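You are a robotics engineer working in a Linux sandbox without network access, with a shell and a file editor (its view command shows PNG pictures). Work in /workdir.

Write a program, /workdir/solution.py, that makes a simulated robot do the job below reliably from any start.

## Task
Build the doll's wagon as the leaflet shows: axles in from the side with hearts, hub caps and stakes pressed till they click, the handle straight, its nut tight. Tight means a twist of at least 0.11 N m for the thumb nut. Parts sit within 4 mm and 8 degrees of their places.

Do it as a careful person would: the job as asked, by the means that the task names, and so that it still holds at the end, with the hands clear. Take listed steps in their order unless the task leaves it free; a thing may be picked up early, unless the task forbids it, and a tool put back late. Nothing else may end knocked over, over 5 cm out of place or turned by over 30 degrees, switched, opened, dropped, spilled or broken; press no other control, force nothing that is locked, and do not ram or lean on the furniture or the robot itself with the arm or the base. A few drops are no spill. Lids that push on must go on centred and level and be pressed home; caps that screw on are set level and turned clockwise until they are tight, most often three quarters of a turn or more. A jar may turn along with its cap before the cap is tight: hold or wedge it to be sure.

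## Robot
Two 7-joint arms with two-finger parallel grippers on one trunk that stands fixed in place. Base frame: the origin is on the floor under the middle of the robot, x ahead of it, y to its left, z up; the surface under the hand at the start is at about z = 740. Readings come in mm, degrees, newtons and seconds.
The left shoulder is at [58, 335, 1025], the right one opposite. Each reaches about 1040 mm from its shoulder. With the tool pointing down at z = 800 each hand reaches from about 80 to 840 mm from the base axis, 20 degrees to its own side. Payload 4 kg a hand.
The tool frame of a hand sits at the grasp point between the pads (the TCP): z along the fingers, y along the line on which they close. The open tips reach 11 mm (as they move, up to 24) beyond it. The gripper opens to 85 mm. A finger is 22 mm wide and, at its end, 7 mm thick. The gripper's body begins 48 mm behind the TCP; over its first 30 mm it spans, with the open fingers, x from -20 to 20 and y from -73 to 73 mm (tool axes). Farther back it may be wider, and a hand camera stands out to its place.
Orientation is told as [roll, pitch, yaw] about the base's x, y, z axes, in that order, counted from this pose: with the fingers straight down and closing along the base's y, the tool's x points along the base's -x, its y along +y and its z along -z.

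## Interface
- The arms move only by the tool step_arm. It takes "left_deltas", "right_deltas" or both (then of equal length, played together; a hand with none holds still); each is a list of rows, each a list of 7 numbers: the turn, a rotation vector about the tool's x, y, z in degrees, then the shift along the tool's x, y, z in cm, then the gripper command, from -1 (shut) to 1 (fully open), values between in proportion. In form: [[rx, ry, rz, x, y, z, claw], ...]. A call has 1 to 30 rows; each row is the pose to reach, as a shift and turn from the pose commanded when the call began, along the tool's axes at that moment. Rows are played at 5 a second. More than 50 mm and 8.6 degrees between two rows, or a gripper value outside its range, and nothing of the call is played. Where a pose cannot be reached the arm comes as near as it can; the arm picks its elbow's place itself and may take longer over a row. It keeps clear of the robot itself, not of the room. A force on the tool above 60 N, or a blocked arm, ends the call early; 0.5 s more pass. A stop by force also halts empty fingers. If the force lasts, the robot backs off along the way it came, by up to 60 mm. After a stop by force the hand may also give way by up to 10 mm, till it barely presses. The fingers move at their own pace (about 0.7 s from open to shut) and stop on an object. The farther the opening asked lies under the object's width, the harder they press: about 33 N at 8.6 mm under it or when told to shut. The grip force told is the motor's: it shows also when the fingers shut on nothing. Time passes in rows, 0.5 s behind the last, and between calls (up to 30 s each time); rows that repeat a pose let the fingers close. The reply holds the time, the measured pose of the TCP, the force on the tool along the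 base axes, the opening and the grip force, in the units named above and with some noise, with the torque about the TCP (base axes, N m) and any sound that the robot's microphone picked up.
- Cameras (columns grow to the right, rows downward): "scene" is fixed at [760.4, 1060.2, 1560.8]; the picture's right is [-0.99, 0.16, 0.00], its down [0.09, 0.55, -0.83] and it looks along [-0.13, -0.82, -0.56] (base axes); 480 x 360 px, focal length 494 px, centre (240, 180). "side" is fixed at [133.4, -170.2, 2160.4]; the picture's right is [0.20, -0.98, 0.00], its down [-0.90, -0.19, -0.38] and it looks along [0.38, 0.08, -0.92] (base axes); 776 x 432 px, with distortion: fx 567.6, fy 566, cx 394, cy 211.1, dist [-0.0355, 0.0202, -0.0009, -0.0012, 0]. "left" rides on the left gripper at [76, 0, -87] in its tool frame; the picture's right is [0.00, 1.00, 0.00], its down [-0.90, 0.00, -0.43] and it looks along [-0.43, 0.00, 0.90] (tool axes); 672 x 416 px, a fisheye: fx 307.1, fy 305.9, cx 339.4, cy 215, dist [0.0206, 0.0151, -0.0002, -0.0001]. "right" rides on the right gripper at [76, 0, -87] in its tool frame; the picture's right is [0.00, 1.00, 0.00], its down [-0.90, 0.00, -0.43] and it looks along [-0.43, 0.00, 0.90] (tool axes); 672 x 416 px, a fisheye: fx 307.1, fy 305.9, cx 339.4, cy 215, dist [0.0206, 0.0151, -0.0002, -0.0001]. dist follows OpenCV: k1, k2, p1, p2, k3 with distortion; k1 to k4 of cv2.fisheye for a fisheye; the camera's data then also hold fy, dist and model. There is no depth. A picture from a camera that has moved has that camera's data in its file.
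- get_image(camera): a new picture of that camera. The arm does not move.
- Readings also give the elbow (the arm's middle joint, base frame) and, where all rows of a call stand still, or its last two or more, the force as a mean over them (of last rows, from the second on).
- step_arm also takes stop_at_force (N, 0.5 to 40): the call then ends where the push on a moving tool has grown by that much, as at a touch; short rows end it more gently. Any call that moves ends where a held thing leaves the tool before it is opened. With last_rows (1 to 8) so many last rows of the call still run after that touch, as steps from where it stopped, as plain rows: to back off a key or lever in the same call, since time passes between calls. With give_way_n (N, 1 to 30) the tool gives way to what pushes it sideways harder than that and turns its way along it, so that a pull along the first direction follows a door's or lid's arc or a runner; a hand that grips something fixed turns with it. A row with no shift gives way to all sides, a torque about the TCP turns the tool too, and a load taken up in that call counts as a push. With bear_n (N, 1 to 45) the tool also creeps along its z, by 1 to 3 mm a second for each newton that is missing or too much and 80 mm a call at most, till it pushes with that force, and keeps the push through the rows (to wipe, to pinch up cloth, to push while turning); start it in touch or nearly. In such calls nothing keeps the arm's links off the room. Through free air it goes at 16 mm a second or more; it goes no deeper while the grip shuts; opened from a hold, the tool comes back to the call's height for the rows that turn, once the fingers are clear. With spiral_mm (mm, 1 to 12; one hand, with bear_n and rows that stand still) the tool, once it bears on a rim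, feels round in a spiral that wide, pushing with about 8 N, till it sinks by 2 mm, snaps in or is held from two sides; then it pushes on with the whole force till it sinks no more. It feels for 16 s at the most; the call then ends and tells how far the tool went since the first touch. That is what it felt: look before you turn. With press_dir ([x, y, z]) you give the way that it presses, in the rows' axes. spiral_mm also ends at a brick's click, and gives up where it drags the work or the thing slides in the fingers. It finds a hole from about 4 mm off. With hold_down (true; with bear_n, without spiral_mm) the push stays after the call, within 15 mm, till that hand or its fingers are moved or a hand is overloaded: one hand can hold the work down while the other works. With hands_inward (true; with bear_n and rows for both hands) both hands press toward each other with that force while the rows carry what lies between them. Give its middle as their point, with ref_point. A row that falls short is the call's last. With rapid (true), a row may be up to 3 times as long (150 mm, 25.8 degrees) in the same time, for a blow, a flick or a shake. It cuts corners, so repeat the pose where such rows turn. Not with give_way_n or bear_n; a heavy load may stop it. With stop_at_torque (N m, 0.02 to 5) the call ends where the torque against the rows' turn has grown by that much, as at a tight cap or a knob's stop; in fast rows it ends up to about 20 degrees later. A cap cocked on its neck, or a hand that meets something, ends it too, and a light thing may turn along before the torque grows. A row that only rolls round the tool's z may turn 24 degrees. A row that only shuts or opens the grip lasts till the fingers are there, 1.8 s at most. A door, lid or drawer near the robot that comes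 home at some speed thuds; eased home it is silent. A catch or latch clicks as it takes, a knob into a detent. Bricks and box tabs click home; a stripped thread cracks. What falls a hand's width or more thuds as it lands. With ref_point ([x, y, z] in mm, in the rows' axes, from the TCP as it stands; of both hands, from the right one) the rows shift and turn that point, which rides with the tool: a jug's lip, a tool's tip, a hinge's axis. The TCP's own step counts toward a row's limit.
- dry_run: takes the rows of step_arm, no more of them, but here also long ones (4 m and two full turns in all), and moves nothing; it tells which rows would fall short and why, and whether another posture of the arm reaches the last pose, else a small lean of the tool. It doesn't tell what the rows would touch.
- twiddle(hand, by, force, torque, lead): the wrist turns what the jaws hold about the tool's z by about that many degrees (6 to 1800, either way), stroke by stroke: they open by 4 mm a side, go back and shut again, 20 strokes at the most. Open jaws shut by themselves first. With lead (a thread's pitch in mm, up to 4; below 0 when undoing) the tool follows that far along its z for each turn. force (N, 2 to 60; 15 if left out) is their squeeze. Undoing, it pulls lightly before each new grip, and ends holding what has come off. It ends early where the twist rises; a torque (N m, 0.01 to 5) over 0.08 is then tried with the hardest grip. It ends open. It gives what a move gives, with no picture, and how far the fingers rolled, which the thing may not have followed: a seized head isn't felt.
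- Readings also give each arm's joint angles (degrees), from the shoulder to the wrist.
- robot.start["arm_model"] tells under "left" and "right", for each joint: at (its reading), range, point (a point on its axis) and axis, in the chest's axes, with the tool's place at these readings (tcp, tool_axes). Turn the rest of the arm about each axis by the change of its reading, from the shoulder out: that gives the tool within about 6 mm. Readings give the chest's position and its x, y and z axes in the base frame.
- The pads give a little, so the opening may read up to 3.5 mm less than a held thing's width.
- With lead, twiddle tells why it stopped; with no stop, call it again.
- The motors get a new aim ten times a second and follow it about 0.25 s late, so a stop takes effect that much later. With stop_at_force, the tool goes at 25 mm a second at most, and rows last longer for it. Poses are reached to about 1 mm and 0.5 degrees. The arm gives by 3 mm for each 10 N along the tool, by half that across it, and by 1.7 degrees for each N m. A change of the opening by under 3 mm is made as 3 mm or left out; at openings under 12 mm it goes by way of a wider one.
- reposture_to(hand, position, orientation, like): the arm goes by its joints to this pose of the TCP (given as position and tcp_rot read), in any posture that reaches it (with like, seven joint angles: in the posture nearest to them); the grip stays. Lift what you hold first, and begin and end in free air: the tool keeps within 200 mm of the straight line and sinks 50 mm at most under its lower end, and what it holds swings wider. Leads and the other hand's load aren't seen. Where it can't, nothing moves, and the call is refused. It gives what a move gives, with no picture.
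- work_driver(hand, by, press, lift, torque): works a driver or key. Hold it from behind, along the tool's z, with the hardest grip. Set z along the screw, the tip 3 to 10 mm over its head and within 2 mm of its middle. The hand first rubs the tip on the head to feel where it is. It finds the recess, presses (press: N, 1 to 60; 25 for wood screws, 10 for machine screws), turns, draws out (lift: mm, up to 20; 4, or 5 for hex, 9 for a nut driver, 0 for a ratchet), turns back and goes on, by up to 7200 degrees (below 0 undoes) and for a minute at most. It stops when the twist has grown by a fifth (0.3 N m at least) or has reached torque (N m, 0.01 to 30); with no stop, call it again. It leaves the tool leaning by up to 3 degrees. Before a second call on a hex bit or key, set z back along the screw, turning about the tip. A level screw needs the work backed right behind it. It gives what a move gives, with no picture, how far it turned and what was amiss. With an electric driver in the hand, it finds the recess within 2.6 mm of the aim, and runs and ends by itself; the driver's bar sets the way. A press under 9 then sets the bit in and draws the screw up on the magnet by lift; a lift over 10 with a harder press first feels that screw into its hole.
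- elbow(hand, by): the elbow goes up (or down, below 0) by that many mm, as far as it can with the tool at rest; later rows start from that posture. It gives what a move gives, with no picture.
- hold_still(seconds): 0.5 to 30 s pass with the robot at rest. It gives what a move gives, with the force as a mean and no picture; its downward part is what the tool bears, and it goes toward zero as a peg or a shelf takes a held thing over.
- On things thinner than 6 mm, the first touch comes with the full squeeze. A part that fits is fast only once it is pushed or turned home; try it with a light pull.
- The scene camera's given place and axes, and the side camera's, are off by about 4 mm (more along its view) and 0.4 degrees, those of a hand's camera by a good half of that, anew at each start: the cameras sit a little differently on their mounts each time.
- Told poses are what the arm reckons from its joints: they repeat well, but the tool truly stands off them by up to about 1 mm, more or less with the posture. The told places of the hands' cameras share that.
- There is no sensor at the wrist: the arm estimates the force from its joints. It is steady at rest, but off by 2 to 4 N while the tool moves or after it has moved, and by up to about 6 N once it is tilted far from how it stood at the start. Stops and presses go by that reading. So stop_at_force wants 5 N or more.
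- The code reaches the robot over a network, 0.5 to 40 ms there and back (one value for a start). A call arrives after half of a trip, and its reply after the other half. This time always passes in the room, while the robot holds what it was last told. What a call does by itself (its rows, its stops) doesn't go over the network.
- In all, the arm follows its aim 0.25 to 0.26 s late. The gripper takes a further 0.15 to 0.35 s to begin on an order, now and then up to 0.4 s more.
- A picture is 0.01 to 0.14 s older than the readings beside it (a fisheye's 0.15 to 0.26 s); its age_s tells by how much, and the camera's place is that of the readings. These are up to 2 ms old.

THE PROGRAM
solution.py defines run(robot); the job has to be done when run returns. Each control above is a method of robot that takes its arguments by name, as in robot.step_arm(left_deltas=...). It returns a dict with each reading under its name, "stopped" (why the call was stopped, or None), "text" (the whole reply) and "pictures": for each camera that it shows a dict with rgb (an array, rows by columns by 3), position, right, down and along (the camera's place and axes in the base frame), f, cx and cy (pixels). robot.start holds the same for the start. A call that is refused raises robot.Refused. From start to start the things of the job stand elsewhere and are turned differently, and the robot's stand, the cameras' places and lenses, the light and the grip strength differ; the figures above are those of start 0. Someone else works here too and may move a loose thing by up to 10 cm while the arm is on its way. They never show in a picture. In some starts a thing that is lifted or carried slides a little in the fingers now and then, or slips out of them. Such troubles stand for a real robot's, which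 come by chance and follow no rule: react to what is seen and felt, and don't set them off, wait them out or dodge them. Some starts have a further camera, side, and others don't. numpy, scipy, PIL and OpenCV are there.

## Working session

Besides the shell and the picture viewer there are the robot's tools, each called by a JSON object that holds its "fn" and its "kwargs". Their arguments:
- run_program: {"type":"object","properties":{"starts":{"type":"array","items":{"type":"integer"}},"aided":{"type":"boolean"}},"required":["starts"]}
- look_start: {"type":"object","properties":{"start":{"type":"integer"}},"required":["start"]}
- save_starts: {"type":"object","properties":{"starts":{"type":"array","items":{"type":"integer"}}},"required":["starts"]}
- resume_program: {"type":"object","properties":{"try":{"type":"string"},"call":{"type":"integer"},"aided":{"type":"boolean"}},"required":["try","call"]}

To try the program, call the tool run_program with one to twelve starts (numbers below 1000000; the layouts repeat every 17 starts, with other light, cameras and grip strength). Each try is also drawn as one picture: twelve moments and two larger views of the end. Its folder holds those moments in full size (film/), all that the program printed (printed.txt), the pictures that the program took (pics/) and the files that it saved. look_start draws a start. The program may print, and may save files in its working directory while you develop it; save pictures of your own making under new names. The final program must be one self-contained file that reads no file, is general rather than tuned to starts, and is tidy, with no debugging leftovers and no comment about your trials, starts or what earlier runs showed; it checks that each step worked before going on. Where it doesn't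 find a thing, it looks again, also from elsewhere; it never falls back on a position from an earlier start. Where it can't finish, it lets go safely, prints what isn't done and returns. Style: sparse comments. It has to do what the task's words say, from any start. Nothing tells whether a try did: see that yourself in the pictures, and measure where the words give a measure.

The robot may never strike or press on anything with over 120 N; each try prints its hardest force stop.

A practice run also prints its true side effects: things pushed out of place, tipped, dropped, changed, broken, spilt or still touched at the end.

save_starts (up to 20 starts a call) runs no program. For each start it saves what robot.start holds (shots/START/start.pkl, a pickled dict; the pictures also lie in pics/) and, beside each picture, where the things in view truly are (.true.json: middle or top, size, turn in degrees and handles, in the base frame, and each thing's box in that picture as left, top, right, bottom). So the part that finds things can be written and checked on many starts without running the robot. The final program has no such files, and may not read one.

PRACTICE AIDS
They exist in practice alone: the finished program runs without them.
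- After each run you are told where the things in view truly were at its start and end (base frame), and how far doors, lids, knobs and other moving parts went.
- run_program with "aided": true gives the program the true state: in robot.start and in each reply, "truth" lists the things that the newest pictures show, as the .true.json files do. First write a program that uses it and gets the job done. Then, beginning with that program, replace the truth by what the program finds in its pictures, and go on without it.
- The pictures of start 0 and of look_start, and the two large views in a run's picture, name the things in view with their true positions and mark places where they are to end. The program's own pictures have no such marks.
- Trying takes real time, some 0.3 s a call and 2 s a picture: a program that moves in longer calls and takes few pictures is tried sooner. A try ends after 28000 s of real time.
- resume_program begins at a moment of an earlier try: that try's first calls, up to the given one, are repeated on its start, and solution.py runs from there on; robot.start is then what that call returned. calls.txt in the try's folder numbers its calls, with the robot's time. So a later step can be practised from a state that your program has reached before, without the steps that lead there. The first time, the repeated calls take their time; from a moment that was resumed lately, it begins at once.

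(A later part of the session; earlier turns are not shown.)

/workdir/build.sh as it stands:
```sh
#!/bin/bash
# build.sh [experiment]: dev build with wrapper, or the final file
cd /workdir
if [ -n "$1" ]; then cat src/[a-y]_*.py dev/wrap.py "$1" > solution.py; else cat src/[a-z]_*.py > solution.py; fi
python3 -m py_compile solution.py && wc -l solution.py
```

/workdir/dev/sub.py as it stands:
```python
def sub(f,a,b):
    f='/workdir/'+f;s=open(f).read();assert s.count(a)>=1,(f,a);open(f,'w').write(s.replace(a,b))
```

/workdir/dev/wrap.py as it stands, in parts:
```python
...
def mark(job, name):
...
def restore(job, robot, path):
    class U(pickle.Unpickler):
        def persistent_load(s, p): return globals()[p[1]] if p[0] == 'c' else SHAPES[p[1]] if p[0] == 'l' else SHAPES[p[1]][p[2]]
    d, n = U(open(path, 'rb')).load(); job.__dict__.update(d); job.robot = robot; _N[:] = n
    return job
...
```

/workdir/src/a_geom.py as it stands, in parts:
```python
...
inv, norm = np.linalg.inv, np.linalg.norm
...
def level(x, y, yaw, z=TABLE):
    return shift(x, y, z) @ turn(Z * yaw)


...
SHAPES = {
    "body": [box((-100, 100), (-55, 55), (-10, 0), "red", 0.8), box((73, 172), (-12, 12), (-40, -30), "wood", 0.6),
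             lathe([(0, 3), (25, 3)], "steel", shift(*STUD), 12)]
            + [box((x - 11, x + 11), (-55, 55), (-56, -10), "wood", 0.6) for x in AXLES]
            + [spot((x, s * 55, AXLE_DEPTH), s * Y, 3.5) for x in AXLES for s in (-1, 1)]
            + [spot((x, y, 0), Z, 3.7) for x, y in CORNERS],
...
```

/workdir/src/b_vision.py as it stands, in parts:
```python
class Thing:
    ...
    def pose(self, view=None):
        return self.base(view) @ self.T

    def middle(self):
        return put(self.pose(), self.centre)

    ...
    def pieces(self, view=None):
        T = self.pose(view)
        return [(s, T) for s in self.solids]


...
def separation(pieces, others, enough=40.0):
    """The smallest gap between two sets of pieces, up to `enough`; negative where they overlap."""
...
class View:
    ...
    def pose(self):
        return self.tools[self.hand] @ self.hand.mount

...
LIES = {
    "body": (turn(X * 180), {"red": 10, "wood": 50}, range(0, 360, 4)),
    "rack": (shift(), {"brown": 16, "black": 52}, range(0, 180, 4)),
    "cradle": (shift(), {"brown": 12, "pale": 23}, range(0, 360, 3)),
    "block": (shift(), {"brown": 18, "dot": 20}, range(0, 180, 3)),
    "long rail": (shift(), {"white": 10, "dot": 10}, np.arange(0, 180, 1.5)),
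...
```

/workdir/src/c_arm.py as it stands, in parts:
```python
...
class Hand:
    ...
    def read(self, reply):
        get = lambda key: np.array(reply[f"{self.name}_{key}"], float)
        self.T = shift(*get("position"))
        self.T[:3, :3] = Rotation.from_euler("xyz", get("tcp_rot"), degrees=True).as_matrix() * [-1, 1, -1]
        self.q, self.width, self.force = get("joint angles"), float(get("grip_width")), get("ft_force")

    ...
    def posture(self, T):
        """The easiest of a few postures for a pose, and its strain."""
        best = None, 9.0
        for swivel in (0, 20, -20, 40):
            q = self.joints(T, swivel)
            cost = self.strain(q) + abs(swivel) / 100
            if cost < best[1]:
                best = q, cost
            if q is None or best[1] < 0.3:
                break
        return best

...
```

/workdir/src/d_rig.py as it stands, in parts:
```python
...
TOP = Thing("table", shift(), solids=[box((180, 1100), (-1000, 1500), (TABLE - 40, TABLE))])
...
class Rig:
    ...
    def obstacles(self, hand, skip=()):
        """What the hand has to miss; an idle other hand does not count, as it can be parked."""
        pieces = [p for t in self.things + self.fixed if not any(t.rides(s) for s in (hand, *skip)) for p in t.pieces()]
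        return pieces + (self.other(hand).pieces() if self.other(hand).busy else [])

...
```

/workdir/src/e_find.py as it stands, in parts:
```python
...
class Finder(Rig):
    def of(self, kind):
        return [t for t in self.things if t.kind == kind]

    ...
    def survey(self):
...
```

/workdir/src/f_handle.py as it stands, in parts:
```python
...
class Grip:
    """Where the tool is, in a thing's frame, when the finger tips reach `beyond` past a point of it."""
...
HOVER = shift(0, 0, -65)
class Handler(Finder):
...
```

```bash
cd /workdir && cat src/e_find.py src/f_handle.py dev/wrap.py dev/x2.py dev/off.py
```

```text
# ---------------------------------------------------------------- finding the parts

KIT = {"body": 1, "rack": 1, "cradle": 1, "long rail": 2, "short rail": 2, "handle": 1, "nut": 1, "cap": 2, "stake": 4}
FLATS = ("long rail", "short rail", "handle")
TALL = ("body", "wheel", "axle", "rack", "cradle", "block", "room")


class Finder(Rig):
    def of(self, kind):
        return [t for t in self.things if t.kind == kind]

    def candidates(self, kind, views, low, high, skip=None):
        """New things of a kind that the views show in an area, where no known thing lies, the best first."""
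        known = [t for t in self.scene() if t is not skip]
        rivals = [p for t in known if kind != "stake" or t.kind not in FLATS for p in t.pieces()]
        for score, T in search(kind, views, low, high, [t for t in known if t.kind in TALL], most=25):
            thing = Thing(kind, T)
            centres = put(T, [s.centre for s in thing.solids])
            if score > 0.3 and all(s.distance(put(inv(P), centres)).min() > 1 for s, P in rivals):
                rivals += thing.pieces()
                yield thing

    def sweep(self, hand, middle):
        """Pictures of the hand's half of the table from above."""
        s = hand.side
        places = [(430, 360 * s, 20), (770, 350 * s, 20), (680, 110 * s, 40), (420, 110 * s, 100)]
        stances = [(turned, tilt) for tilt in (15, 5, -8, -20) for turned in (0, 25, -20, 50)]
        views = [self.look_at(hand, np.array([x, middle + y, TABLE]), 340, [((yaw + a) * s, b) for a, b in stances])
                 for x, y, yaw in places]
        return [v for v in views if v]

    def survey(self):
        views = [View(h, self.robot.start["pictures"][h.name], self.hands) for h in self.hands]
        views += [self.look_at(h, np.array([680, 110 * h.side - 60, TABLE]), 380, [(30 * h.side, 0)]) for h in self.hands]
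        block = next(self.candidates("block", views, (620, -400), (860, 250)), None)
        if block is None:
            raise Trouble("the work place is not in view")
        fit([block], views, [])
        self.things.append(block)
        self.fixed.append(furniture(block))
        middle = block.T[1, 3]
        views += self.sweep(self.left, middle) + self.sweep(self.right, middle)
        self.low, self.high = np.array([230, middle - 520]), np.array([970, middle + 560])
        for kind, count in KIT.items():
            for thing in itertools.islice(self.candidates(kind, views, self.low, self.high), count):
                self.things.append(thing)
                self.things += [Thing(k, thing.T @ T) for k, T in CONTENTS.get(kind, [])]
        if any(len(self.of(kind)) < count for kind, count in KIT.items()):
            raise Trouble("not all parts were found")
        self.body = self.of("body")[0]
        marks = [t for t in self.things if t.kind in ("body", "block", "cap", *FLATS)]
        for hand in (self.right, self.left):
            s = hand.side
            for yaw, tilt in ((110, -15), (190, 30), (260, -10)):
                stances = [(s * (yaw + a), tilt * b) for b in (1, 0.5, 0) for a in (0, -25, 25)]
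                views.append(self.look_at(hand, self.body.middle() + (-30, 30 * s, 0), 230, stances))
            views = [v for v in views if v]
            fit(marks, [v for v in views[2:] if v.hand is hand], self.scene(), (9, 9, 0.5, 0, 0, 5), tune=True)
        for thing in self.things:
            near = sorted(views[2:], key=lambda v: norm(v.pose()[:2, 3] - thing.middle()[:2]))[:6]
            fit([thing], near, self.scene(), FREE if thing.kind == "stake" else FLAT)
        return views


# ---------------------------------------------------------------- handling

class Grip:
    """Where the tool is, in a thing's frame, when the finger tips reach `beyond` past a point of it."""

    def __init__(self, point, along, camera, width, beyond, spare=14, penalty=0.0, aside=0.0):
        self.T = frame(point, along, camera) @ shift(aside, 0, beyond - tip_of(width))
        self.width, self.opening, self.penalty = width, min(width + spare, 85), penalty


def leaning(down, toward, tilt):
    """The tool's z and x with the camera toward `toward` and that side tilted up."""
    c, s = np.cos(np.radians(tilt)), np.sin(np.radians(tilt))
    return c * down + s * toward, c * toward - s * down


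HOVER = shift(0, 0, -65)


class Handler(Finder):
    def plan(self, thing, hands, grips, goals=(None,), where=None):
        """The best hand, grip and goal to take a thing (lying at `where`) and bring it to one of the goals."""
        best, choice = np.inf, None
        start = thing.pose() if where is None else where
        for hand in hands:
            around = self.obstacles(hand, [thing])
            whole = around + [(s, start @ inv(thing.pose()) @ P) for t in self.things if t.rides(thing) for s, P in t.pieces()]
            for grip in sorted(grips, key=lambda g: g.penalty):
                cost = grip.penalty
                for T in (start @ grip.T, start @ grip.T @ HOVER):
                    if cost < best:
                        cost += self.cost(hand, T, grip.opening, whole)
                for goal in goals:
                    total = cost
                    for T in () if goal is None else (goal @ grip.T, goal @ grip.T @ HOVER):
                        if total < best:
                            total += self.cost(hand, T, grip.opening, around)
                    if total < best:
                        best, choice = total, (hand, grip, goal)
        return choice

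    def check(self, thing, views, give=FLAT, reach=10):
        """Fits a thing to the views; where they do not show it, it keeps its pose and False is returned."""
        before = thing.T
        if fit([thing], views, self.scene(), give, reach)[0] < 0.5:
            thing.T = before
            return False
        return True

    def reach(self, hand, thing, grip, give=FLAT):
        """Brings the open fingers round a thing, by sight, and shuts them."""
        self.grip(hand, max(grip.opening, 55))
        self.travel(hand, thing.pose() @ grip.T @ HOVER)
        if not self.check(thing, [self.look(hand)], give):
            raise Trouble(f"the {thing.kind} is not where it was")
        T = thing.pose() @ grip.T
        self.grip(hand, grip.opening)
        self.settle(hand, T @ shift(0, 0, -35))
        if self.line(hand, T, 10, stop_at_force=12):
            raise Trouble(f"the fingers met something at the {thing.kind}")
        self.grip(hand, 0)
        if not -5 < hand.width - grip.width < 3:
            raise Trouble(f"the fingers missed the {thing.kind}")

    def take(self, hand, thing, grip, give=FLAT):
        self.reach(hand, thing, grip, give)
        error = inv(hand.T) @ thing.pose() @ grip.T
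        thing.on = hand
        thing.T = shift(error[0, 3], 0, error[2, 3]) @ turn(Y * turn_of(error)[1]) @ inv(grip.T)

    def lift(self, hand, height):
        if self.line(hand, shift(0, 0, height) @ hand.T, 15):
            raise Trouble("stopped while lifting")

    def let_go(self, hand, opening, back=HOVER):
        self.grip(hand, opening)
        hand.busy = False
        self.line(hand, hand.T @ back)

    def set_down(self, hand, thing, goal, opening):
        T = goal @ inv(thing.T)
        self.travel(hand, shift(0, 0, 45) @ T, steady=thing.kind == "body")
        self.settle(hand, shift(0, 0, 8) @ T)
        self.line(hand, shift(0, 0, -1) @ T, 4, stop_at_force=8)
        thing.on, thing.T = None, goal
        self.let_go(hand, opening)


# ================= development wrapper
import pickle, time, traceback, os, glob
np.set_printoptions(precision=1, suppress=True, linewidth=200)
_log = open('log.txt', 'w', buffering=1)
_N = [0, 0.0, 0]
def log(*a): print(f'[{_N[0]} {_N[1]:.0f}s]', *a, file=_log)
def _show(T): return f'{T[:3,3]} z{(T[:3,2]*57.3)} x{(T[:3,0]*57.3)}'
_call = Rig.call
def _logged(self, control, **k):
    _N[0] += 1
    try: r = _call(self, control, **k)
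    except Exception as e:
        log('   REFUSED', control, e); raise
    if control != 'get_image':
        _N[1] = r['time']
        n = k.get('hand') or ('left' if 'left_deltas' in k else 'right' if 'right_deltas' in k else None)
        if n:
            h = self.left if n == 'left' else self.right
            extra = {a: np.round(b, 2).tolist() if not isinstance(b, str) else b for a, b in k.items() if a not in ('hand', 'position', 'orientation', 'like') and 'deltas' not in a}
            known = set(self.__dict__.setdefault('_keys', list(r)))
            more = {a: b for a, b in r.items() if a not in known and 'joints allow' not in a}
            log('   ', control[:5], n[0], len(k.get(n + '_deltas', ())), h.T[:3, 3], 'w', round(h.width, 1), 'F', h.force, 'q', h.q.round().astype(int), extra or '', more or '', r['stopped'] or '')
    self.reply = r
    return r
Rig.call = _logged
def _draw(v, things, others):
    U = []
    for t in things:
        P, out, tg, found, idx = v.edges(t, [p for o in others if o is not t for p in o.pieces(v)], 2)
        uv = v.project(put(t.pose(v), P)); U.append(np.c_[uv, found & (abs(tg - (uv * out).sum(1)) < 1.3)])
    U = np.vstack(U); im = cv2.resize(np.clip(v.rgb[..., ::-1] * 190, 0, 255).astype(np.uint8), None, fx=2, fy=2, interpolation=cv2.INTER_CUBIC)
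    for x, y, ok in U: cv2.circle(im, (int((x + .5) * 32 - 8), int((y + .5) * 32 - 8)), 14, (0, 255, 0) if ok else (255, 0, 255), -1, cv2.LINE_AA, 4)
    return im[::-1, ::-1]
_fit = fit
def fit(things, views, others, *a, **k):
    before = [t.T for t in things]; q = _fit(things, views, others, *a, **k); _N[2] += 1
    if k.get('tune'):
        D = inv(MOUNT) @ views[0].hand.mount; log('mount', views[0].hand.name, D[:3, 3].round(2), np.round(turn_of(D), 2).tolist(), q.mean().round(2))
    else:
        for t, B, s in zip(things, before, q):
            log(f'fit#{_N[2]}', t.kind, 'on', getattr(t.on, 'name', getattr(t.on, 'kind', '-')), f'q={s:.2f}', 'moved', put(t.T, t.centre) - put(B, t.centre), turn_of(t.T @ inv(B)), 'at', t.middle())
        if len(views) < 4:
            os.makedirs('fits', exist_ok=True)
            for i, v in enumerate(views): cv2.imwrite(f'fits/{_N[2]:03d}_{i}.jpg', _draw(v, things, others))
    return q
def mark(job, name):
    d = {k: v for k, v in job.__dict__.items() if k not in ('robot', 'reply')}
    log('MARK', name, 'real', round(time.time() - _t0))
    class P(pickle.Pickler):
        def persistent_id(s, o):
            if isinstance(o, Solid):
                for k, v in SHAPES.items():
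                    if o in v: return ('s', k, v.index(o))
                return None
            if isinstance(o, type) and o in (Thing, Hand, Solid): return ('c', o.__name__)
            if isinstance(o, list):
                for k, v in SHAPES.items():
                    if o is v: return ('l', k)
        def reducer_override(s, o):
            if type(o) in (Thing, Hand, Solid): return object.__new__, (type(o),), o.__dict__
            return NotImplemented
    with open(f'mark_{name}.pkl', 'wb') as f: P(f).dump((d, _N))
def restore(job, robot, path):
    class U(pickle.Unpickler):
        def persistent_load(s, p): return globals()[p[1]] if p[0] == 'c' else SHAPES[p[1]] if p[0] == 'l' else SHAPES[p[1]][p[2]]
    d, n = U(open(path, 'rb')).load(); job.__dict__.update(d); job.robot = robot; _N[:] = n
    return job
_t0 = time.time()
def brief(job):
    for t in job.reply.get('truth',[]) if False else []: pass
def tru(job,*names):
    r=job.robot.get_image(camera='side');_N[0]+=1
    T=r['truth'];T=T['things'] if isinstance(T,dict) else T
    for t in T:
        if any(n in t['name'] for n in names): log('TRUE',t['name'],t['centre'],t['yaw'],t['tilt'])
def both(job,thing,hand,sigma=(3,3,3,5,5,5)):
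    v=job.look(hand);T=thing.T
    fit([thing],[v],job.scene(),(3,1,3,1,5,1));thing.T=T
    return v
def run(robot):
    try:
        job=Handler(robot);job.survey();mark(job,'survey');L,R=job.hands;body=job.body
        # clear by hand for this layout
        for kind,near,to in (('long rail',(481,-10),level(300,-20,90)),('stake',(495,-133),level(300,-200,90)@LIES['stake'][0]),('nut',(492,-197),level(300,-280,0))):
            t=min(job.of(kind),key=lambda t:norm(t.middle()[:2]-near))
            if kind=='long rail': G=[Grip((0,0,10),-Z,s*X,22,8.3) for s in(1,-1)]
            if kind=='nut': G=[Grip((0,0,14),-Z,turn(Z*a)[:3,0],24,12) for a in range(0,360,30)]
            if kind=='stake':
                B=inv(t.pose())[:3,:3];G=[Grip((0,0,-15),B@-Z,s*Z,17,6.8) for s in(1,-1)]
            h,g,goal=job.plan(t,[R],G,[to]);job.take(h,t,g);job.lift(h,50);both(job,t,h);job.set_down(h,t,goal,g.opening);job.check(t,[job.look(h)])
        G=[Grip((-62,0,-56),Z,s*Y,22,30,20) for s in(1,-1)]
        h,g,goal=job.plan(body,[R],G,[level(500,-150,0)@turn(X*180)])
        job.take(h,body,g);job.lift(h,60);both(job,body,h);job.set_down(h,body,goal,50);job.check(body,[job.look(h)]);tru(job,'body','stake')
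        mark(job,'A')
        axle=job.of('axle')[0];B=inv(axle.pose())[:3,:3]
        G=[Grip((0,0,-65),*leaning(B@-Z,Z,15),6,7)]
        h,g,_=job.plan(axle,[L],G);job.take(L,axle,g);job.lift(L,60);both(job,axle,L)
        wheel=min(job.of('wheel'),key=lambda t:norm(t.middle()[:2]-(491,168)))
        def target(gap):
            n=wheel.pose()[:3,2];n=unit(n*[1,1,0])*np.sign(n[0]);up=put(axle.T,(0,0,0))
            P=frame(wheel.middle()-n*(7+gap),n,-Z);A=frame((0,0,0),axle.T[:3,2],Z);A[:3,3]=axle.T[:3,3]
            return P@inv(A)
        job.travel(L,shift(0,0,40)@target(25));job.settle(L,target(25));v=job.look(L);job.check(wheel,[v],(5,5,2,3,3,5));mark(job,'thread')
        job.settle(L,target(4));log('thread',job.line(L,target(-44),5,stop_at_force=7));v=job.look(L);job.check(wheel,[v],(5,5,2,3,3,5))
        wheel.move_to(axle);job.lift(L,70);v=job.look(L);job.check(wheel,[v],(2,2,8,3,3,0));tru(job,'wheel','axle')
        mark(job,'threaded')
        g=Grip((-62,28,-56),*leaning(Z,Y,-30),22,18,20);job.reach(R,body,g);R.busy=True
        def target(gap):
            P=body.pose()@frame((-62,-55-gap,-44),Y,Z);A=frame((0,0,0),axle.T[:3,2],Z);A[:3,3]=axle.T[:3,3]
            return P@inv(A)
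        job.travel(L,shift(0,0,40)@target(25),steady=True);job.settle(L,target(20));v=job.look(L);job.check(body,[v]);T=axle.T;fit([axle],[v],job.scene(),(3,1,3,1,5,1));axle.T=T;job.check(wheel,[v],(2,2,8,3,3,0))
        mark(job,'insert')
        job.settle(L,target(4));log('insert',job.line(L,target(-34),5,stop_at_force=7));v=job.look(L);tru(job,'wheel','axle','body')
        mark(job,'inserted')
        print('time',_N[1],'calls',_N[0],'real',time.time()-_t0,time.process_time())
    except Exception: print(traceback.format_exc()[-600:])
import sys,pickle,json,glob,time,os,warnings
src=''.join(open(f).read() for f in sorted(glob.glob('/workdir/src/[a-y]_*.py')))
exec(compile(src,'lib','exec'))
np.set_printoptions(precision=2,suppress=True,linewidth=170)
class Rob: pass
def hands_of(start):
    r=Rob();r.start=pickle.load(open(f'/workdir/shots/{start}/start.pkl','rb'));return {n:Hand(r.start,n) for n in('left','right')},r
def old_views(run,start):
    H,r=hands_of(start);V=[]
    for n in H: V.append(View(H[n],r.start['pictures'][n],H.values()));V[-1].tag='start'
    for l in pickle.load(open(f'/workdir/runs/{run}/log.pkl','rb')):
        for h in H.values():
            if h.name+'_position' in l['o']: h.read(l['o'])
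        v=View(H[l['hand']],l['pic'],H.values());v.tag=l['tag'];V.append(v)
    return H,V
def truth(start):
    T={}
    for f in glob.glob(f'/workdir/shots/{start}/pics/*.true.json'):
        for t in json.load(open(f))['things']: T[t['name'],tuple(t['centre'])]=t
    return list(T.values())
def draw(v,things,others,scale=3,crop=True,reach=2,pad=25):
    im=cv2.resize(np.clip(v.rgb[...,::-1]*190,0,255).astype(np.uint8),None,fx=scale,fy=scale,interpolation=cv2.INTER_CUBIC);U=[]
    for t in things:
        P,out,tg,found,idx=v.edges(t,[p for o in others if o is not t for p in o.pieces(v)],reach)
        uv=v.project(put(t.pose(v),P));U.append(uv)
        for u,n,g,f in zip(uv,out,tg,found):
            e=g-u@n;c=(0,255,0) if f and abs(e)<1.3 else (255,0,255)
            cv2.circle(im,tuple(((u+.5)*scale*16-8).astype(int)),16,c,-1,cv2.LINE_AA,4)
    U=np.vstack(U)
    if crop and len(U):
        a=np.maximum(U.min(0)-pad,0).astype(int)*scale;b=(U.max(0)+pad).astype(int)*scale;im=im[a[1]:b[1],a[0]:b[0]]
    return im[::-1,::-1].copy()
def sheet(ims,f='/workdir/v/a.png',W=1800):
    rows=[[]]
    for i in ims:
        if sum(k.shape[1]+4 for k in rows[-1])+i.shape[1]>W and rows[-1]: rows.append([])
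        rows[-1].append(i)
    rows=[np.hstack([cv2.copyMakeBorder(i,0,max(k.shape[0] for k in r)+4-i.shape[0],0,4,0) for i in r]) for r in rows]
    w=max(r.shape[1] for r in rows);cv2.imwrite(f,np.vstack([cv2.copyMakeBorder(r,0,0,0,w-r.shape[1],0) for r in rows]))
def pic_views(run,start):
    H,r=hands_of(start);V=[]
    for f in sorted(glob.glob(f'/workdir/runs/{run}/pics/*_left.json')+glob.glob(f'/workdir/runs/{run}/pics/*_right.json')):
        p=json.load(open(f));p['rgb']=cv2.imread(f[:-4]+'png')[...,::-1];h=H[f[:-5].split('_')[-1]]
        h.T=frame(p['position'],p['along'],p['right'])@inv(MOUNT);h.q=None;V.append(View(h,p,[h]))
    return H,V
```

```bash
cd /workdir && ls runs runs/007*/ && cut -c1-220 runs/007*/log.txt | grep -v '^\[[0-9]* [0-9]*s\]     ' | head -60; cat view.py; head -c 1500 runs/007*/calls.txt
```

```text
runs:
002_start0
003_start0
003_start15
003_start4
003_start9
004_start0
006_start0
006_start15
006_start7
007_start0

runs/007_start0/:
calls.txt
film
film.png
log.txt
mark_survey.pkl
pics
printed.txt
solution.py
[9 17s] fit#1 block on - q=0.94 moved [-0.5 -0.7 -0. ] [ 0. -0.  0.] at [743.5 -88.7 750.1]
[47 91s] mount right [ 2.1  0.2 -2.5] [-0.02, -0.17, -0.01] 0.95
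[58 114s] mount left [ 1.7  0.  -2.6] [-0.24, 0.16, 0.06] 0.95
[58 114s] fit#4 block on - q=0.89 moved [-0.1  0.2 -0. ] [-0. -0. -0.] at [745.1 -87.  749.3]
[58 114s] fit#5 body on - q=0.97 moved [-0.   0.1  0. ] [-0. -0.  0.] at [613.8 -65.  768.1]
[58 114s] fit#6 rack on - q=0.64 moved [-0.9  3.4  0. ] [ 0.  -0.  -0.1] at [507.1 212.7 748. ]
[58 114s] fit#7 wheel on - q=0.79 moved [-1.1  4.3  0. ] [ 0.  -0.   0.4] at [491.  167.4 774. ]
[58 114s] fit#8 wheel on - q=0.76 moved [-1.9  3.8 -0. ] [0.  0.  1.1] at [468.2 243.9 774. ]
[58 114s] fit#9 wheel on - q=0.78 moved [-2.  5.  0.] [-0.  -0.   1.1] at [544.  183.6 774. ]
[58 114s] fit#10 wheel on - q=0.87 moved [-2.  4. -0.] [ 0.  -0.  -0.3] at [521.9 259.5 774. ]
[58 114s] fit#11 cradle on - q=0.65 moved [ 0.7  1.2 -0. ] [ 0.   0.  -0.1] at [678.7 266.5 751.5]
[58 114s] fit#12 axle on - q=0.90 moved [0.5 1.5 0. ] [ 0.   0.  -0.1] at [657.1 259.6 761. ]
[58 114s] fit#13 axle on - q=0.88 moved [ 0.5  1.8 -0. ] [ 0.   0.  -0.1] at [700.9 264.5 761. ]
[58 114s] fit#14 long rail on - q=0.97 moved [ 0.3 -0.1 -0. ] [ 0.  -0.   0.2] at [ 534.8 -421.5  744.4]
[58 114s] fit#15 long rail on - q=0.96 moved [-0.1  0.1  0. ] [ 0. -0. -0.] at [481.3 -10.1 744.3]
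[58 114s] fit#16 short rail on - q=0.99 moved [ 0.4 -0.3 -0. ] [0.  0.  0.1] at [ 764.2 -350.3  744.6]
[58 114s] fit#17 short rail on - q=0.93 moved [ 1.  -1.2 -0. ] [-0.  -0.  -0.1] at [ 796.  -464.4  744.9]
[58 114s] fit#18 handle on - q=0.98 moved [-0.4  0.4 -0. ] [0. 0. 0.] at [ 627.4 -285.   743.9]
[58 114s] fit#19 nut on - q=0.95 moved [ 0.5  2.1 -0. ] [-0.   0.   2.4] at [ 492.5 -196.6  747.1]
[58 114s] fit#20 cap on - q=1.00 moved [ 0.  -0.1 -0. ] [0.  0.  0.7] at [789.2 204.  746.3]
[58 114s] fit#21 cap on - q=1.00 moved [-0. -0. -0.] [0.  0.  0.4] at [792.1 280.7 746.3]
[58 114s] fit#22 stake on - q=0.91 moved [-1.   3.3 -0.3] [-5.2  1.2 -3.2] at [683.   28.6 747.1]
[58 114s] fit#23 stake on - q=0.90 moved [-3.1  1.1  0.3] [-0.1  1.6 -1.7] at [ 494.8 -133.5  747.7]
[58 114s] fit#24 stake on - q=0.88 moved [-0.1  3.7 -0.1] [-0.6 12.   4.6] at [763.9 145.1 747.4]
[58 114s] fit#25 stake on - q=0.93 moved [-0.8  3.3 -0.9] [ 1.6  5.7 -2.1] at [659.2 120.6 746.6]
[58 114s] MARK survey real 62
import cv2,sys,numpy as np
# view.py out scale cols rot files...
out=sys.argv[1];sc=float(sys.argv[2]);cols=int(sys.argv[3]);rot=int(sys.argv[4])
ims=[]
for f in sys.argv[5:]:
    crop=None
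    if ':' in f: f,c=f.split(':');crop=list(map(int,c.split(',')))
    im=cv2.imread(f)
    if crop: im=im[crop[1]:crop[3],crop[0]:crop[2]]
    im=cv2.resize(im,None,fx=sc,fy=sc,interpolation=cv2.INTER_CUBIC)
    im=np.clip(im*(235/max(60,np.percentile(im,99.5))),0,255).astype(np.uint8)
    if rot: im=im[::-1,::-1].copy()
    cv2.putText(im,f.split('/')[-1][:-4],(4,16),0,.55,(0,255,0),1);ims.append(im)
h=max(i.shape[0] for i in ims);w=max(i.shape[1] for i in ims)
ims=[cv2.copyMakeBorder(i,0,h-i.shape[0],0,w-i.shape[1],0) for i in ims]
while len(ims)%cols: ims.append(np.zeros_like(ims[0]))
cv2.imwrite(out,np.vstack([np.hstack(ims[i:i+cols]) for i in range(0,len(ims),cols)]))
1 2.9 s step_arm
2 6.2 s step_arm
3 7.2 s hold_still
4 7.2 s get_image
5 11.0 s step_arm
6 14.2 s step_arm
7 16.1 s reposture_to
8 17.1 s hold_still
9 17.1 s get_image
10 19.9 s step_arm
11 20.9 s hold_still
12 20.9 s get_image
13 23.9 s step_arm
14 24.9 s hold_still
15 24.9 s get_image
16 28.0 s step_arm
17 31.7 s step_arm
18 32.7 s hold_still
19 32.7 s get_image
20 35.8 s step_arm
21 36.8 s hold_still
22 36.8 s get_image
23 38.9 s step_arm
24 39.9 s hold_still
25 39.9 s get_image
26 42.9 s step_arm
27 43.9 s hold_still
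28 43.9 s get_image
29 46.8 s step_arm
30 47.8 s hold_still
31 47.8 s get_image
32 51.2 s step_arm
33 54.4 s step_arm
34 55.4 s hold_still
35 55.4 s get_image
36 75.0 s step_arm
37 76.0 s hold_still
38 76.0 s get_image
39 79.1 s step_arm
40 81.2 s reposture_to
41 83.9 s step_arm
42 85.7 s reposture_to
43 86.7 s hold_still
44 86.7 s get_image
45 89.7 s step_arm
46 90.7 s hold_still
47 90.7 s get_image
48 95.9 s step_arm
49 100.3 s step_arm
50 101.3 s hold_still
51 101.3 s get_image
52 106.1 s step_arm
53 108.3 s reposture_to
54 109.3 s hold_still
55 109.3 s get_image
56 113.1 s step_arm
57 114.1 s hold_still
58 114.1 s get_image
```

View /workdir/start0/pics/000_side.png

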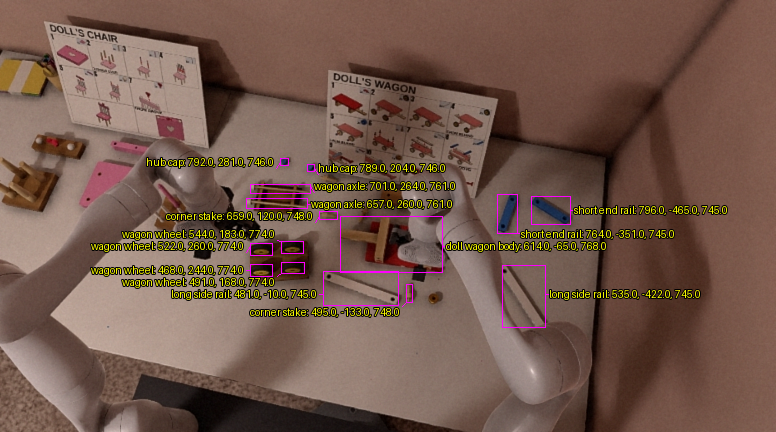

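```bash
cd /workdir && cat >> dev/off.py <<'EOF'
def load(path,cls=None):
    class U(pickle.Unpickler):
        def persistent_load(s,p): return globals()[p[1]] if p[0]=='c' else SHAPES[p[1]] if p[0]=='l' else SHAPES[p[1]][p[2]]
    d,n=U(open(path,'rb')).load();cls=cls or Handler;job=cls.__new__(cls);job.__dict__.update(d);return job
EOF
cat > dev/t7.py <<'EOF'
exec(open('/workdir/dev/off.py').read())
job=load('runs/007_start0/mark_survey.pkl');L,R=job.hands
t=min(job.of('long rail'),key=lambda t:norm(t.middle()[:2]-(481,-10)))
G=[Grip((0,0,10),-Z,s*X,22,8.3) for s in(1,-1)]
for g in G:
  for P in (t.pose(),level(300,-20,90)):
    for T in (P@g.T,P@g.T@HOVER):
        q,s=R.posture(T);pc=R.pieces(T,g.opening,q)
        print(T[:3,3],q,s,separation(pc,job.obstacles(R,[t])),separation(pc,t.pieces()),separation(pc,TOP.pieces()))
print(R.limits)
EOF
python3 dev/t7.py
```

```text
[481.29 -10.15 765.24] [37.08 48.34  0.   88.58 -0.01 43.07 44.75] 0.07162272360039142 24.462530612582327 6.999999999981942 2.1145207873380514
[481.29 -10.15 830.24] [37.08 42.32  0.   86.26 -0.01 51.41 44.75] 0.0 40.0 40.0 40.0
[300.   -20.   765.94] [ 89.13  49.73  56.37 118.22 -59.83  47.31  94.46] 0.4 -72.69294964597134 40.0 2.811491283414739
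[300.   -20.   830.94] [ 52.09  29.06   0.   114.25  -0.01  36.68  37.94] 0.308118350154351 40.0 40.0 40.0
[481.29 -10.15 765.24] [  37.08   48.34    0.     88.58    0.01   43.09 -135.27] 0.0708469079228601 25.033684253025868 6.999999999981942 2.1145207873380514
[481.29 -10.15 830.24] [  37.08   42.32    0.     86.26    0.01   51.43 -135.27] 0.0 40.0 40.0 40.0
[300.   -20.   765.94] [ 89.13  49.73  56.37 118.22 -59.79  47.31 -85.57] 0.4 -72.69291565238254 40.0 2.811491283414739
[300.   -20.   830.94] [  52.09   29.06    0.    114.25    0.01   36.7  -142.08] 0.30726126751437155 40.0 40.0 40.0
[[-175.  175.]
 [-126.  126.]
 [-175.  175.]
 [   2.  145.]
 [-175.  175.]
 [-117.  117.]
 [-175.  175.]]
```

```bash
cd /workdir && cat dev/sub.py && python3 - <<'EOF'
exec(open('dev/sub.py').read())
sub('src/c_arm.py',"for swivel in (0, 20, -20, 40):","for swivel in (0, -20, 15):")
sub('src/c_arm.py',"abs(swivel) / 100","abs(swivel) / 60")
sub('dev/x2.py',"job=Handler(robot);job.survey();mark(job,'survey');L,R","job=restore(Handler.__new__(Handler),robot,'/workdir/runs/007_start0/mark_survey.pkl');L,R")
EOF
python3 dev/t7.py | head -4; ./build.sh dev/x2.py
```

```text
def sub(f,a,b):
    f='/workdir/'+f;s=open(f).read();assert s.count(a)>=1,(f,a);open(f,'w').write(s.replace(a,b))
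[481.29 -10.15 765.24] [37.08 48.34  0.   88.58 -0.01 43.07 44.75] 0.07162272360039142 24.462530612582327 6.999999999981942 2.1145207873380514
[481.29 -10.15 830.24] [37.08 42.32  0.   86.26 -0.01 51.41 44.75] 0.0 40.0 40.0 40.0
[300.   -20.   765.94] [ 52.09  37.46   0.   116.85  -0.02  25.68  37.95] 0.715446570088436 40.0 40.0 2.811491283414739
[300.   -20.   830.94] [ 52.09  29.06   0.   114.25  -0.01  36.68  37.94] 0.308118350154351 40.0 40.0 40.0
1076 solution.py
```

{"fn": "resume_program", "kwargs": {"try": "007_start0", "call": 58, "aided": true}}

```text
start 0: the program ran to its end; ended at 147 s after 21 calls; force stops 0; side effects: none; picture: runs/008_start0/film.png
truly, at the start (base frame, mm): doll wagon body middle [614.0, -65.0, 768.0], turned 93.0 degrees; wagon axle middle [657.0, 260.0, 761.0], turned -174.0 degrees; wagon wheel middle [468.0, 244.0, 774.0], turned -74.0 degrees; wagon wheel middle [491.0, 168.0, 774.0], turned -74.0 degrees; wagon axle middle [701.0, 264.0, 761.0], turned -174.0 degrees; wagon wheel middle [522.0, 260.0, 774.0], turned -74.0 degrees; wagon wheel middle [544.0, 183.0, 774.0], turned -74.0 degrees; long side rail middle [481.0, -10.0, 745.0], turned 82.0 degrees; short end rail middle [764.0, -351.0, 745.0], turned 170.0 degrees; long side rail middle [535.0, -422.0, 745.0], turned 41.0 degrees; short end rail middle [796.0, -465.0, 745.0], turned 66.0 degrees; wagon handle middle [627.0, -285.0, 744.0], turned -21.0 degrees; hub cap middle [792.0, 281.0, 746.0], turned -40.0 degrees; hub cap middle [789.0, 204.0, 746.0], turned 96.0 degrees; corner stake middle [659.0, 120.0, 748.0], turned -23.0 degrees; corner stake middle [495.0, -133.0, 748.0], turned -82.0 degrees
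truly, at the end (base frame, mm): doll wagon body middle [614.0, -65.0, 768.0], turned 93.0 degrees; wagon axle middle [657.0, 260.0, 761.0], turned -174.0 degrees; wagon wheel middle [468.0, 244.0, 774.0], turned -74.0 degrees; wagon wheel middle [491.0, 168.0, 774.0], turned -74.0 degrees; wagon axle middle [701.0, 264.0, 761.0], turned -174.0 degrees; wagon wheel middle [522.0, 260.0, 774.0], turned -74.0 degrees; wagon wheel middle [544.0, 183.0, 774.0], turned -74.0 degrees; long side rail middle [300.0, -20.0, 745.0], turned 90.0 degrees; short end rail middle [764.0, -351.0, 745.0], turned 170.0 degrees; long side rail middle [535.0, -422.0, 745.0], turned 41.0 degrees; short end rail middle [796.0, -465.0, 745.0], turned 66.0 degrees; wagon handle middle [627.0, -285.0, 744.0], turned -21.0 degrees; hub cap middle [792.0, 281.0, 746.0], turned -40.0 degrees; hub cap middle [789.0, 204.0, 746.0], turned 96.0 degrees; corner stake middle [659.0, 120.0, 748.0], turned -23.0 degrees; corner stake middle [495.0, -133.0, 748.0], turned -82.0 degrees
Traceback (most recent call last):
  File "solution.py", line 1050, in run
    h,g,goal=job.plan(t,[R],G,[to]);job.take(h,t,g);job.lift(h,50);both(job,t,h);job.set_down(h,t,goal,g.opening);job.check(t,[job.look(h)])
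    ^^^^^^^^
TypeError: cannot unpack non-iterable NoneType object
```

```bash
cd /workdir && cat >> dev/off.py <<'EOF'
def why(job,h,t,G,poses):
  for g in G:
    for P in poses:
      for T in (P@g.T,P@g.T@HOVER):
        q,s=h.posture(T);pc=h.pieces(T,g.opening,q)
        gaps={o.kind+str(i):round(separation(pc,o.pieces(),12),1) for i,o in enumerate(job.things+job.fixed+[TOP])}
        print(T[:3,3],None if q is None else q.round(),round(s,2),{k:float(v) for k,v in gaps.items() if v<12})
EOF
cat > dev/t7.py <<'EOF'
exec(open('/workdir/dev/off.py').read())
job=load('runs/007_start0/mark_survey.pkl');L,R=job.hands
t=min(job.of('stake'),key=lambda t:norm(t.middle()[:2]-(495,-133)))
B=inv(t.pose())[:3,:3];G=[Grip((0,0,-15),B@-Z,s*Z,17,6.8) for s in(1,-1)]
why(job,R,t,G,[t.pose(),level(300,-200,90)@LIES['stake'][0]])
EOF
python3 dev/t7.py; cat runs/008*/log.txt | cut -c1-200
```

```text
[ 486.09 -135.11  766.83] [  7.  47. -28. 101.  32.  40. 138.] 0.51 {'long rail11': 3.1, 'stake19': 7.0, 'table24': 3.2}
[ 486.09 -135.11  831.83] [  5.  40. -31.  98.  26.  49. 143.] 0.33 {}
[ 300.06 -190.57  766.33] [  6.  37. -34. 136.  59.  25.  -2.] 1.09 {'table24': 2.3}
[ 300.3 -188.8  831.3] [ 32.  20.   0. 133.   3.  28.  56.] 0.63 {}
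[ 486.09 -135.11  766.83] [ 24.  43.   0. 102.   0.  35. -14.] 0.36 {'long rail11': 3.1, 'stake19': 7.0, 'table24': 3.2}
[ 486.09 -135.11  831.83] [ 24.  36.   0.  99.   0.  45. -14.] 0.01 {}
[ 300.06 -190.57  766.33] [  31.   31.    0.  137.    6.   13. -127.] 1.2 {'table24': 2.3}
[ 300.3 -188.8  831.3] [  32.   20.    0.  133.    3.   28. -124.] 0.63 {}
[59 116s]     step_ r 3 [ 399.7 -360.4  999.5] w 55.3 F [ 0.3 -1.2 -0.6] q [ -7   8  -2 107   0  65 -90]  {'left_mean force': [-0.83, 1.39, 0.18], 'right_mean force': [0.46, -1.11, -0.65]} 
[60 120s]     step_ l 16 [398.5 360.1 999.5] w 85.2 F [0.6 1.8 1.4] q [  1   7   7 108  -1  65 -99]   
[61 124s]     step_ r 16 [481.9 -11.  829.2] w 55.3 F [-1.3 -0.8 -0.2] q [  34   43   -5   86    5   52 -139]   
[63 124s] fit#26 long rail on - q=1.00 moved [ 0.   0.2 -0. ] [-0.   0.  -0.1] at [481.3  -9.9 744.3]
[64 126s]     step_ r 3 [482.3 -10.8 829.6] w 36.4 F [-1.1 -0.5  0.2] q [  34   43   -5   86    5   52 -139]  {'left_mean force': [0.78, 1.64, 1.38], 'right_mean force': [-0.92, -0.51, 0.12]} 
[65 128s]     step_ r 5 [481.2  -9.9 800. ] w 36.0 F [ 0.1 -0.4  0.4] q [  34   45   -5   87    5   48 -139]   
[66 130s]     step_ r 7 [481.4  -9.8 765.3] w 36.0 F [-0.3 -0.8  1.6] q [  34   48   -4   89    4   43 -139] {'stop_at_force': 12}  
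[67 131s]     step_ r 3 [481.4  -9.8 765.4] w 21.9 F [-0.5 -0.8  1.5] q [  34   48   -4   89    4   43 -139]  {'left_mean force': [0.8, 1.62, 1.36], 'right_mean force': [-0.29, -0.62, 1.56]} 
[68 133s]     step_ r 7 [481.7  -9.9 815.6] w 21.9 F [-0.4 -1.6 -1.6] q [  34   44   -5   87    5   49 -139]   
[70 134s] fit#27 long rail on right q=0.56 moved [-0.4  0.5 -3.3] [ 0.   2.2 -0.1] at [481.1  -9.5 797.4]
[71 137s]     step_ r 9 [300.3 -21.  811.8] w 21.9 F [1.5 0.7 0.4] q [  47   32   -7  115    6   33 -148]   
[72 138s]     step_ r 5 [299.5 -19.3 774. ] w 21.9 F [ 1.4 -0.6 -0.5] q [  48   37   -5  117    6   27 -148]   
[73 139s]     step_ r 4 [299.5 -19.6 774.3] w 21.9 F [ 0.3 -1.   0.5] q [  48   37   -5  116    6   28 -148]   
[74 141s]     step_ r 4 [300.9 -20.2 773.7] w 21.9 F [-0.8 -0.2 -0.9] q [  48   37   -5  117    6   27 -148]   
[75 142s]     step_ r 6 [299.8 -19.7 765.7] w 21.9 F [ 0.6 -1.1  1. ] q [  49   38   -4  117    7   25 -148] {'stop_at_force': 8}  
[76 144s]     step_ r 3 [299.8 -19.7 765.8] w 36.0 F [ 0.6 -1.2  1.3] q [  49   38   -4  117    7   25 -148]  {'left_mean force': [1.2, 1.54, 1.34], 'right_mean force': [0.59, -1.06, 1.09]} 
[77 146s]     step_ r 6 [299.5 -20.2 830.4] w 36.0 F [-0.4 -0.1 -2.8] q [  47   29   -7  115    6   36 -148]   
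[79 147s] fit#28 long rail on - q=1.00 moved [-0.5  0.3 -0. ] [-0.  -0.   0.4] at [299.5 -19.7 745. ]
```

```bash
cd /workdir && python3 - <<'EOF'
exec(open('dev/sub.py').read())
sub('dev/x2.py',"level(300,-200,90)@","level(350,70,90)@")
sub('dev/x2.py',"level(300,-280,0)","level(350,0,0)")
EOF
./build.sh dev/x2.py
```

```text
1076 solution.py
```

{"fn": "resume_program", "kwargs": {"try": "007_start0", "call": 58, "aided": true}}

```text
start 0: the program ran to its end; ended at 320 s after 132 calls; force stops 0; side effects: wg bed is still touched; wg axle is still touched; picture: runs/009_start0/film.png
truly, at the start (base frame, mm): doll wagon body middle [614.0, -65.0, 768.0], turned 93.0 degrees; wagon axle middle [657.0, 260.0, 761.0], turned -174.0 degrees; wagon wheel middle [468.0, 244.0, 774.0], turned -74.0 degrees; wagon wheel middle [491.0, 168.0, 774.0], turned -74.0 degrees; wagon axle middle [701.0, 264.0, 761.0], turned -174.0 degrees; wagon wheel middle [522.0, 260.0, 774.0], turned -74.0 degrees; wagon wheel middle [544.0, 183.0, 774.0], turned -74.0 degrees; long side rail middle [481.0, -10.0, 745.0], turned 82.0 degrees; short end rail middle [764.0, -351.0, 745.0], turned 170.0 degrees; long side rail middle [535.0, -422.0, 745.0], turned 41.0 degrees; short end rail middle [796.0, -465.0, 745.0], turned 66.0 degrees; wagon handle middle [627.0, -285.0, 744.0], turned -21.0 degrees; hub cap middle [792.0, 281.0, 746.0], turned -40.0 degrees; hub cap middle [789.0, 204.0, 746.0], turned 96.0 degrees; corner stake middle [659.0, 120.0, 748.0], turned -23.0 degrees; corner stake middle [495.0, -133.0, 748.0], turned -82.0 degrees
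truly, at the end (base frame, mm): doll wagon body middle [537.0, -153.0, 768.0], turned 0.0 degrees; wagon axle middle [436.0, -17.0, 781.0], turned -146.0 degrees; wagon wheel middle [485.0, 247.0, 774.0], turned -65.0 degrees; wagon wheel middle [437.0, -91.0, 788.0], turned 180.0 degrees; wagon axle middle [701.0, 264.0, 761.0], turned -174.0 degrees; wagon wheel middle [535.0, 272.0, 774.0], turned -65.0 degrees; wagon wheel middle [570.0, 199.0, 774.0], turned -65.0 degrees; long side rail middle [300.0, -20.0, 745.0], turned 90.0 degrees; short end rail middle [764.0, -351.0, 745.0], turned 170.0 degrees; long side rail middle [535.0, -422.0, 745.0], turned 41.0 degrees; short end rail middle [796.0, -465.0, 745.0], turned 66.0 degrees; wagon handle middle [627.0, -285.0, 744.0], turned -21.0 degrees; hub cap middle [792.0, 281.0, 746.0], turned -40.0 degrees; hub cap middle [789.0, 204.0, 746.0], turned 96.0 degrees; corner stake middle [659.0, 120.0, 748.0], turned -23.0 degrees; corner stake middle [350.0, 67.0, 748.0], turned 179.0 degrees
time 320.2 calls 190 real 95.6886100769043 5.42956472
```

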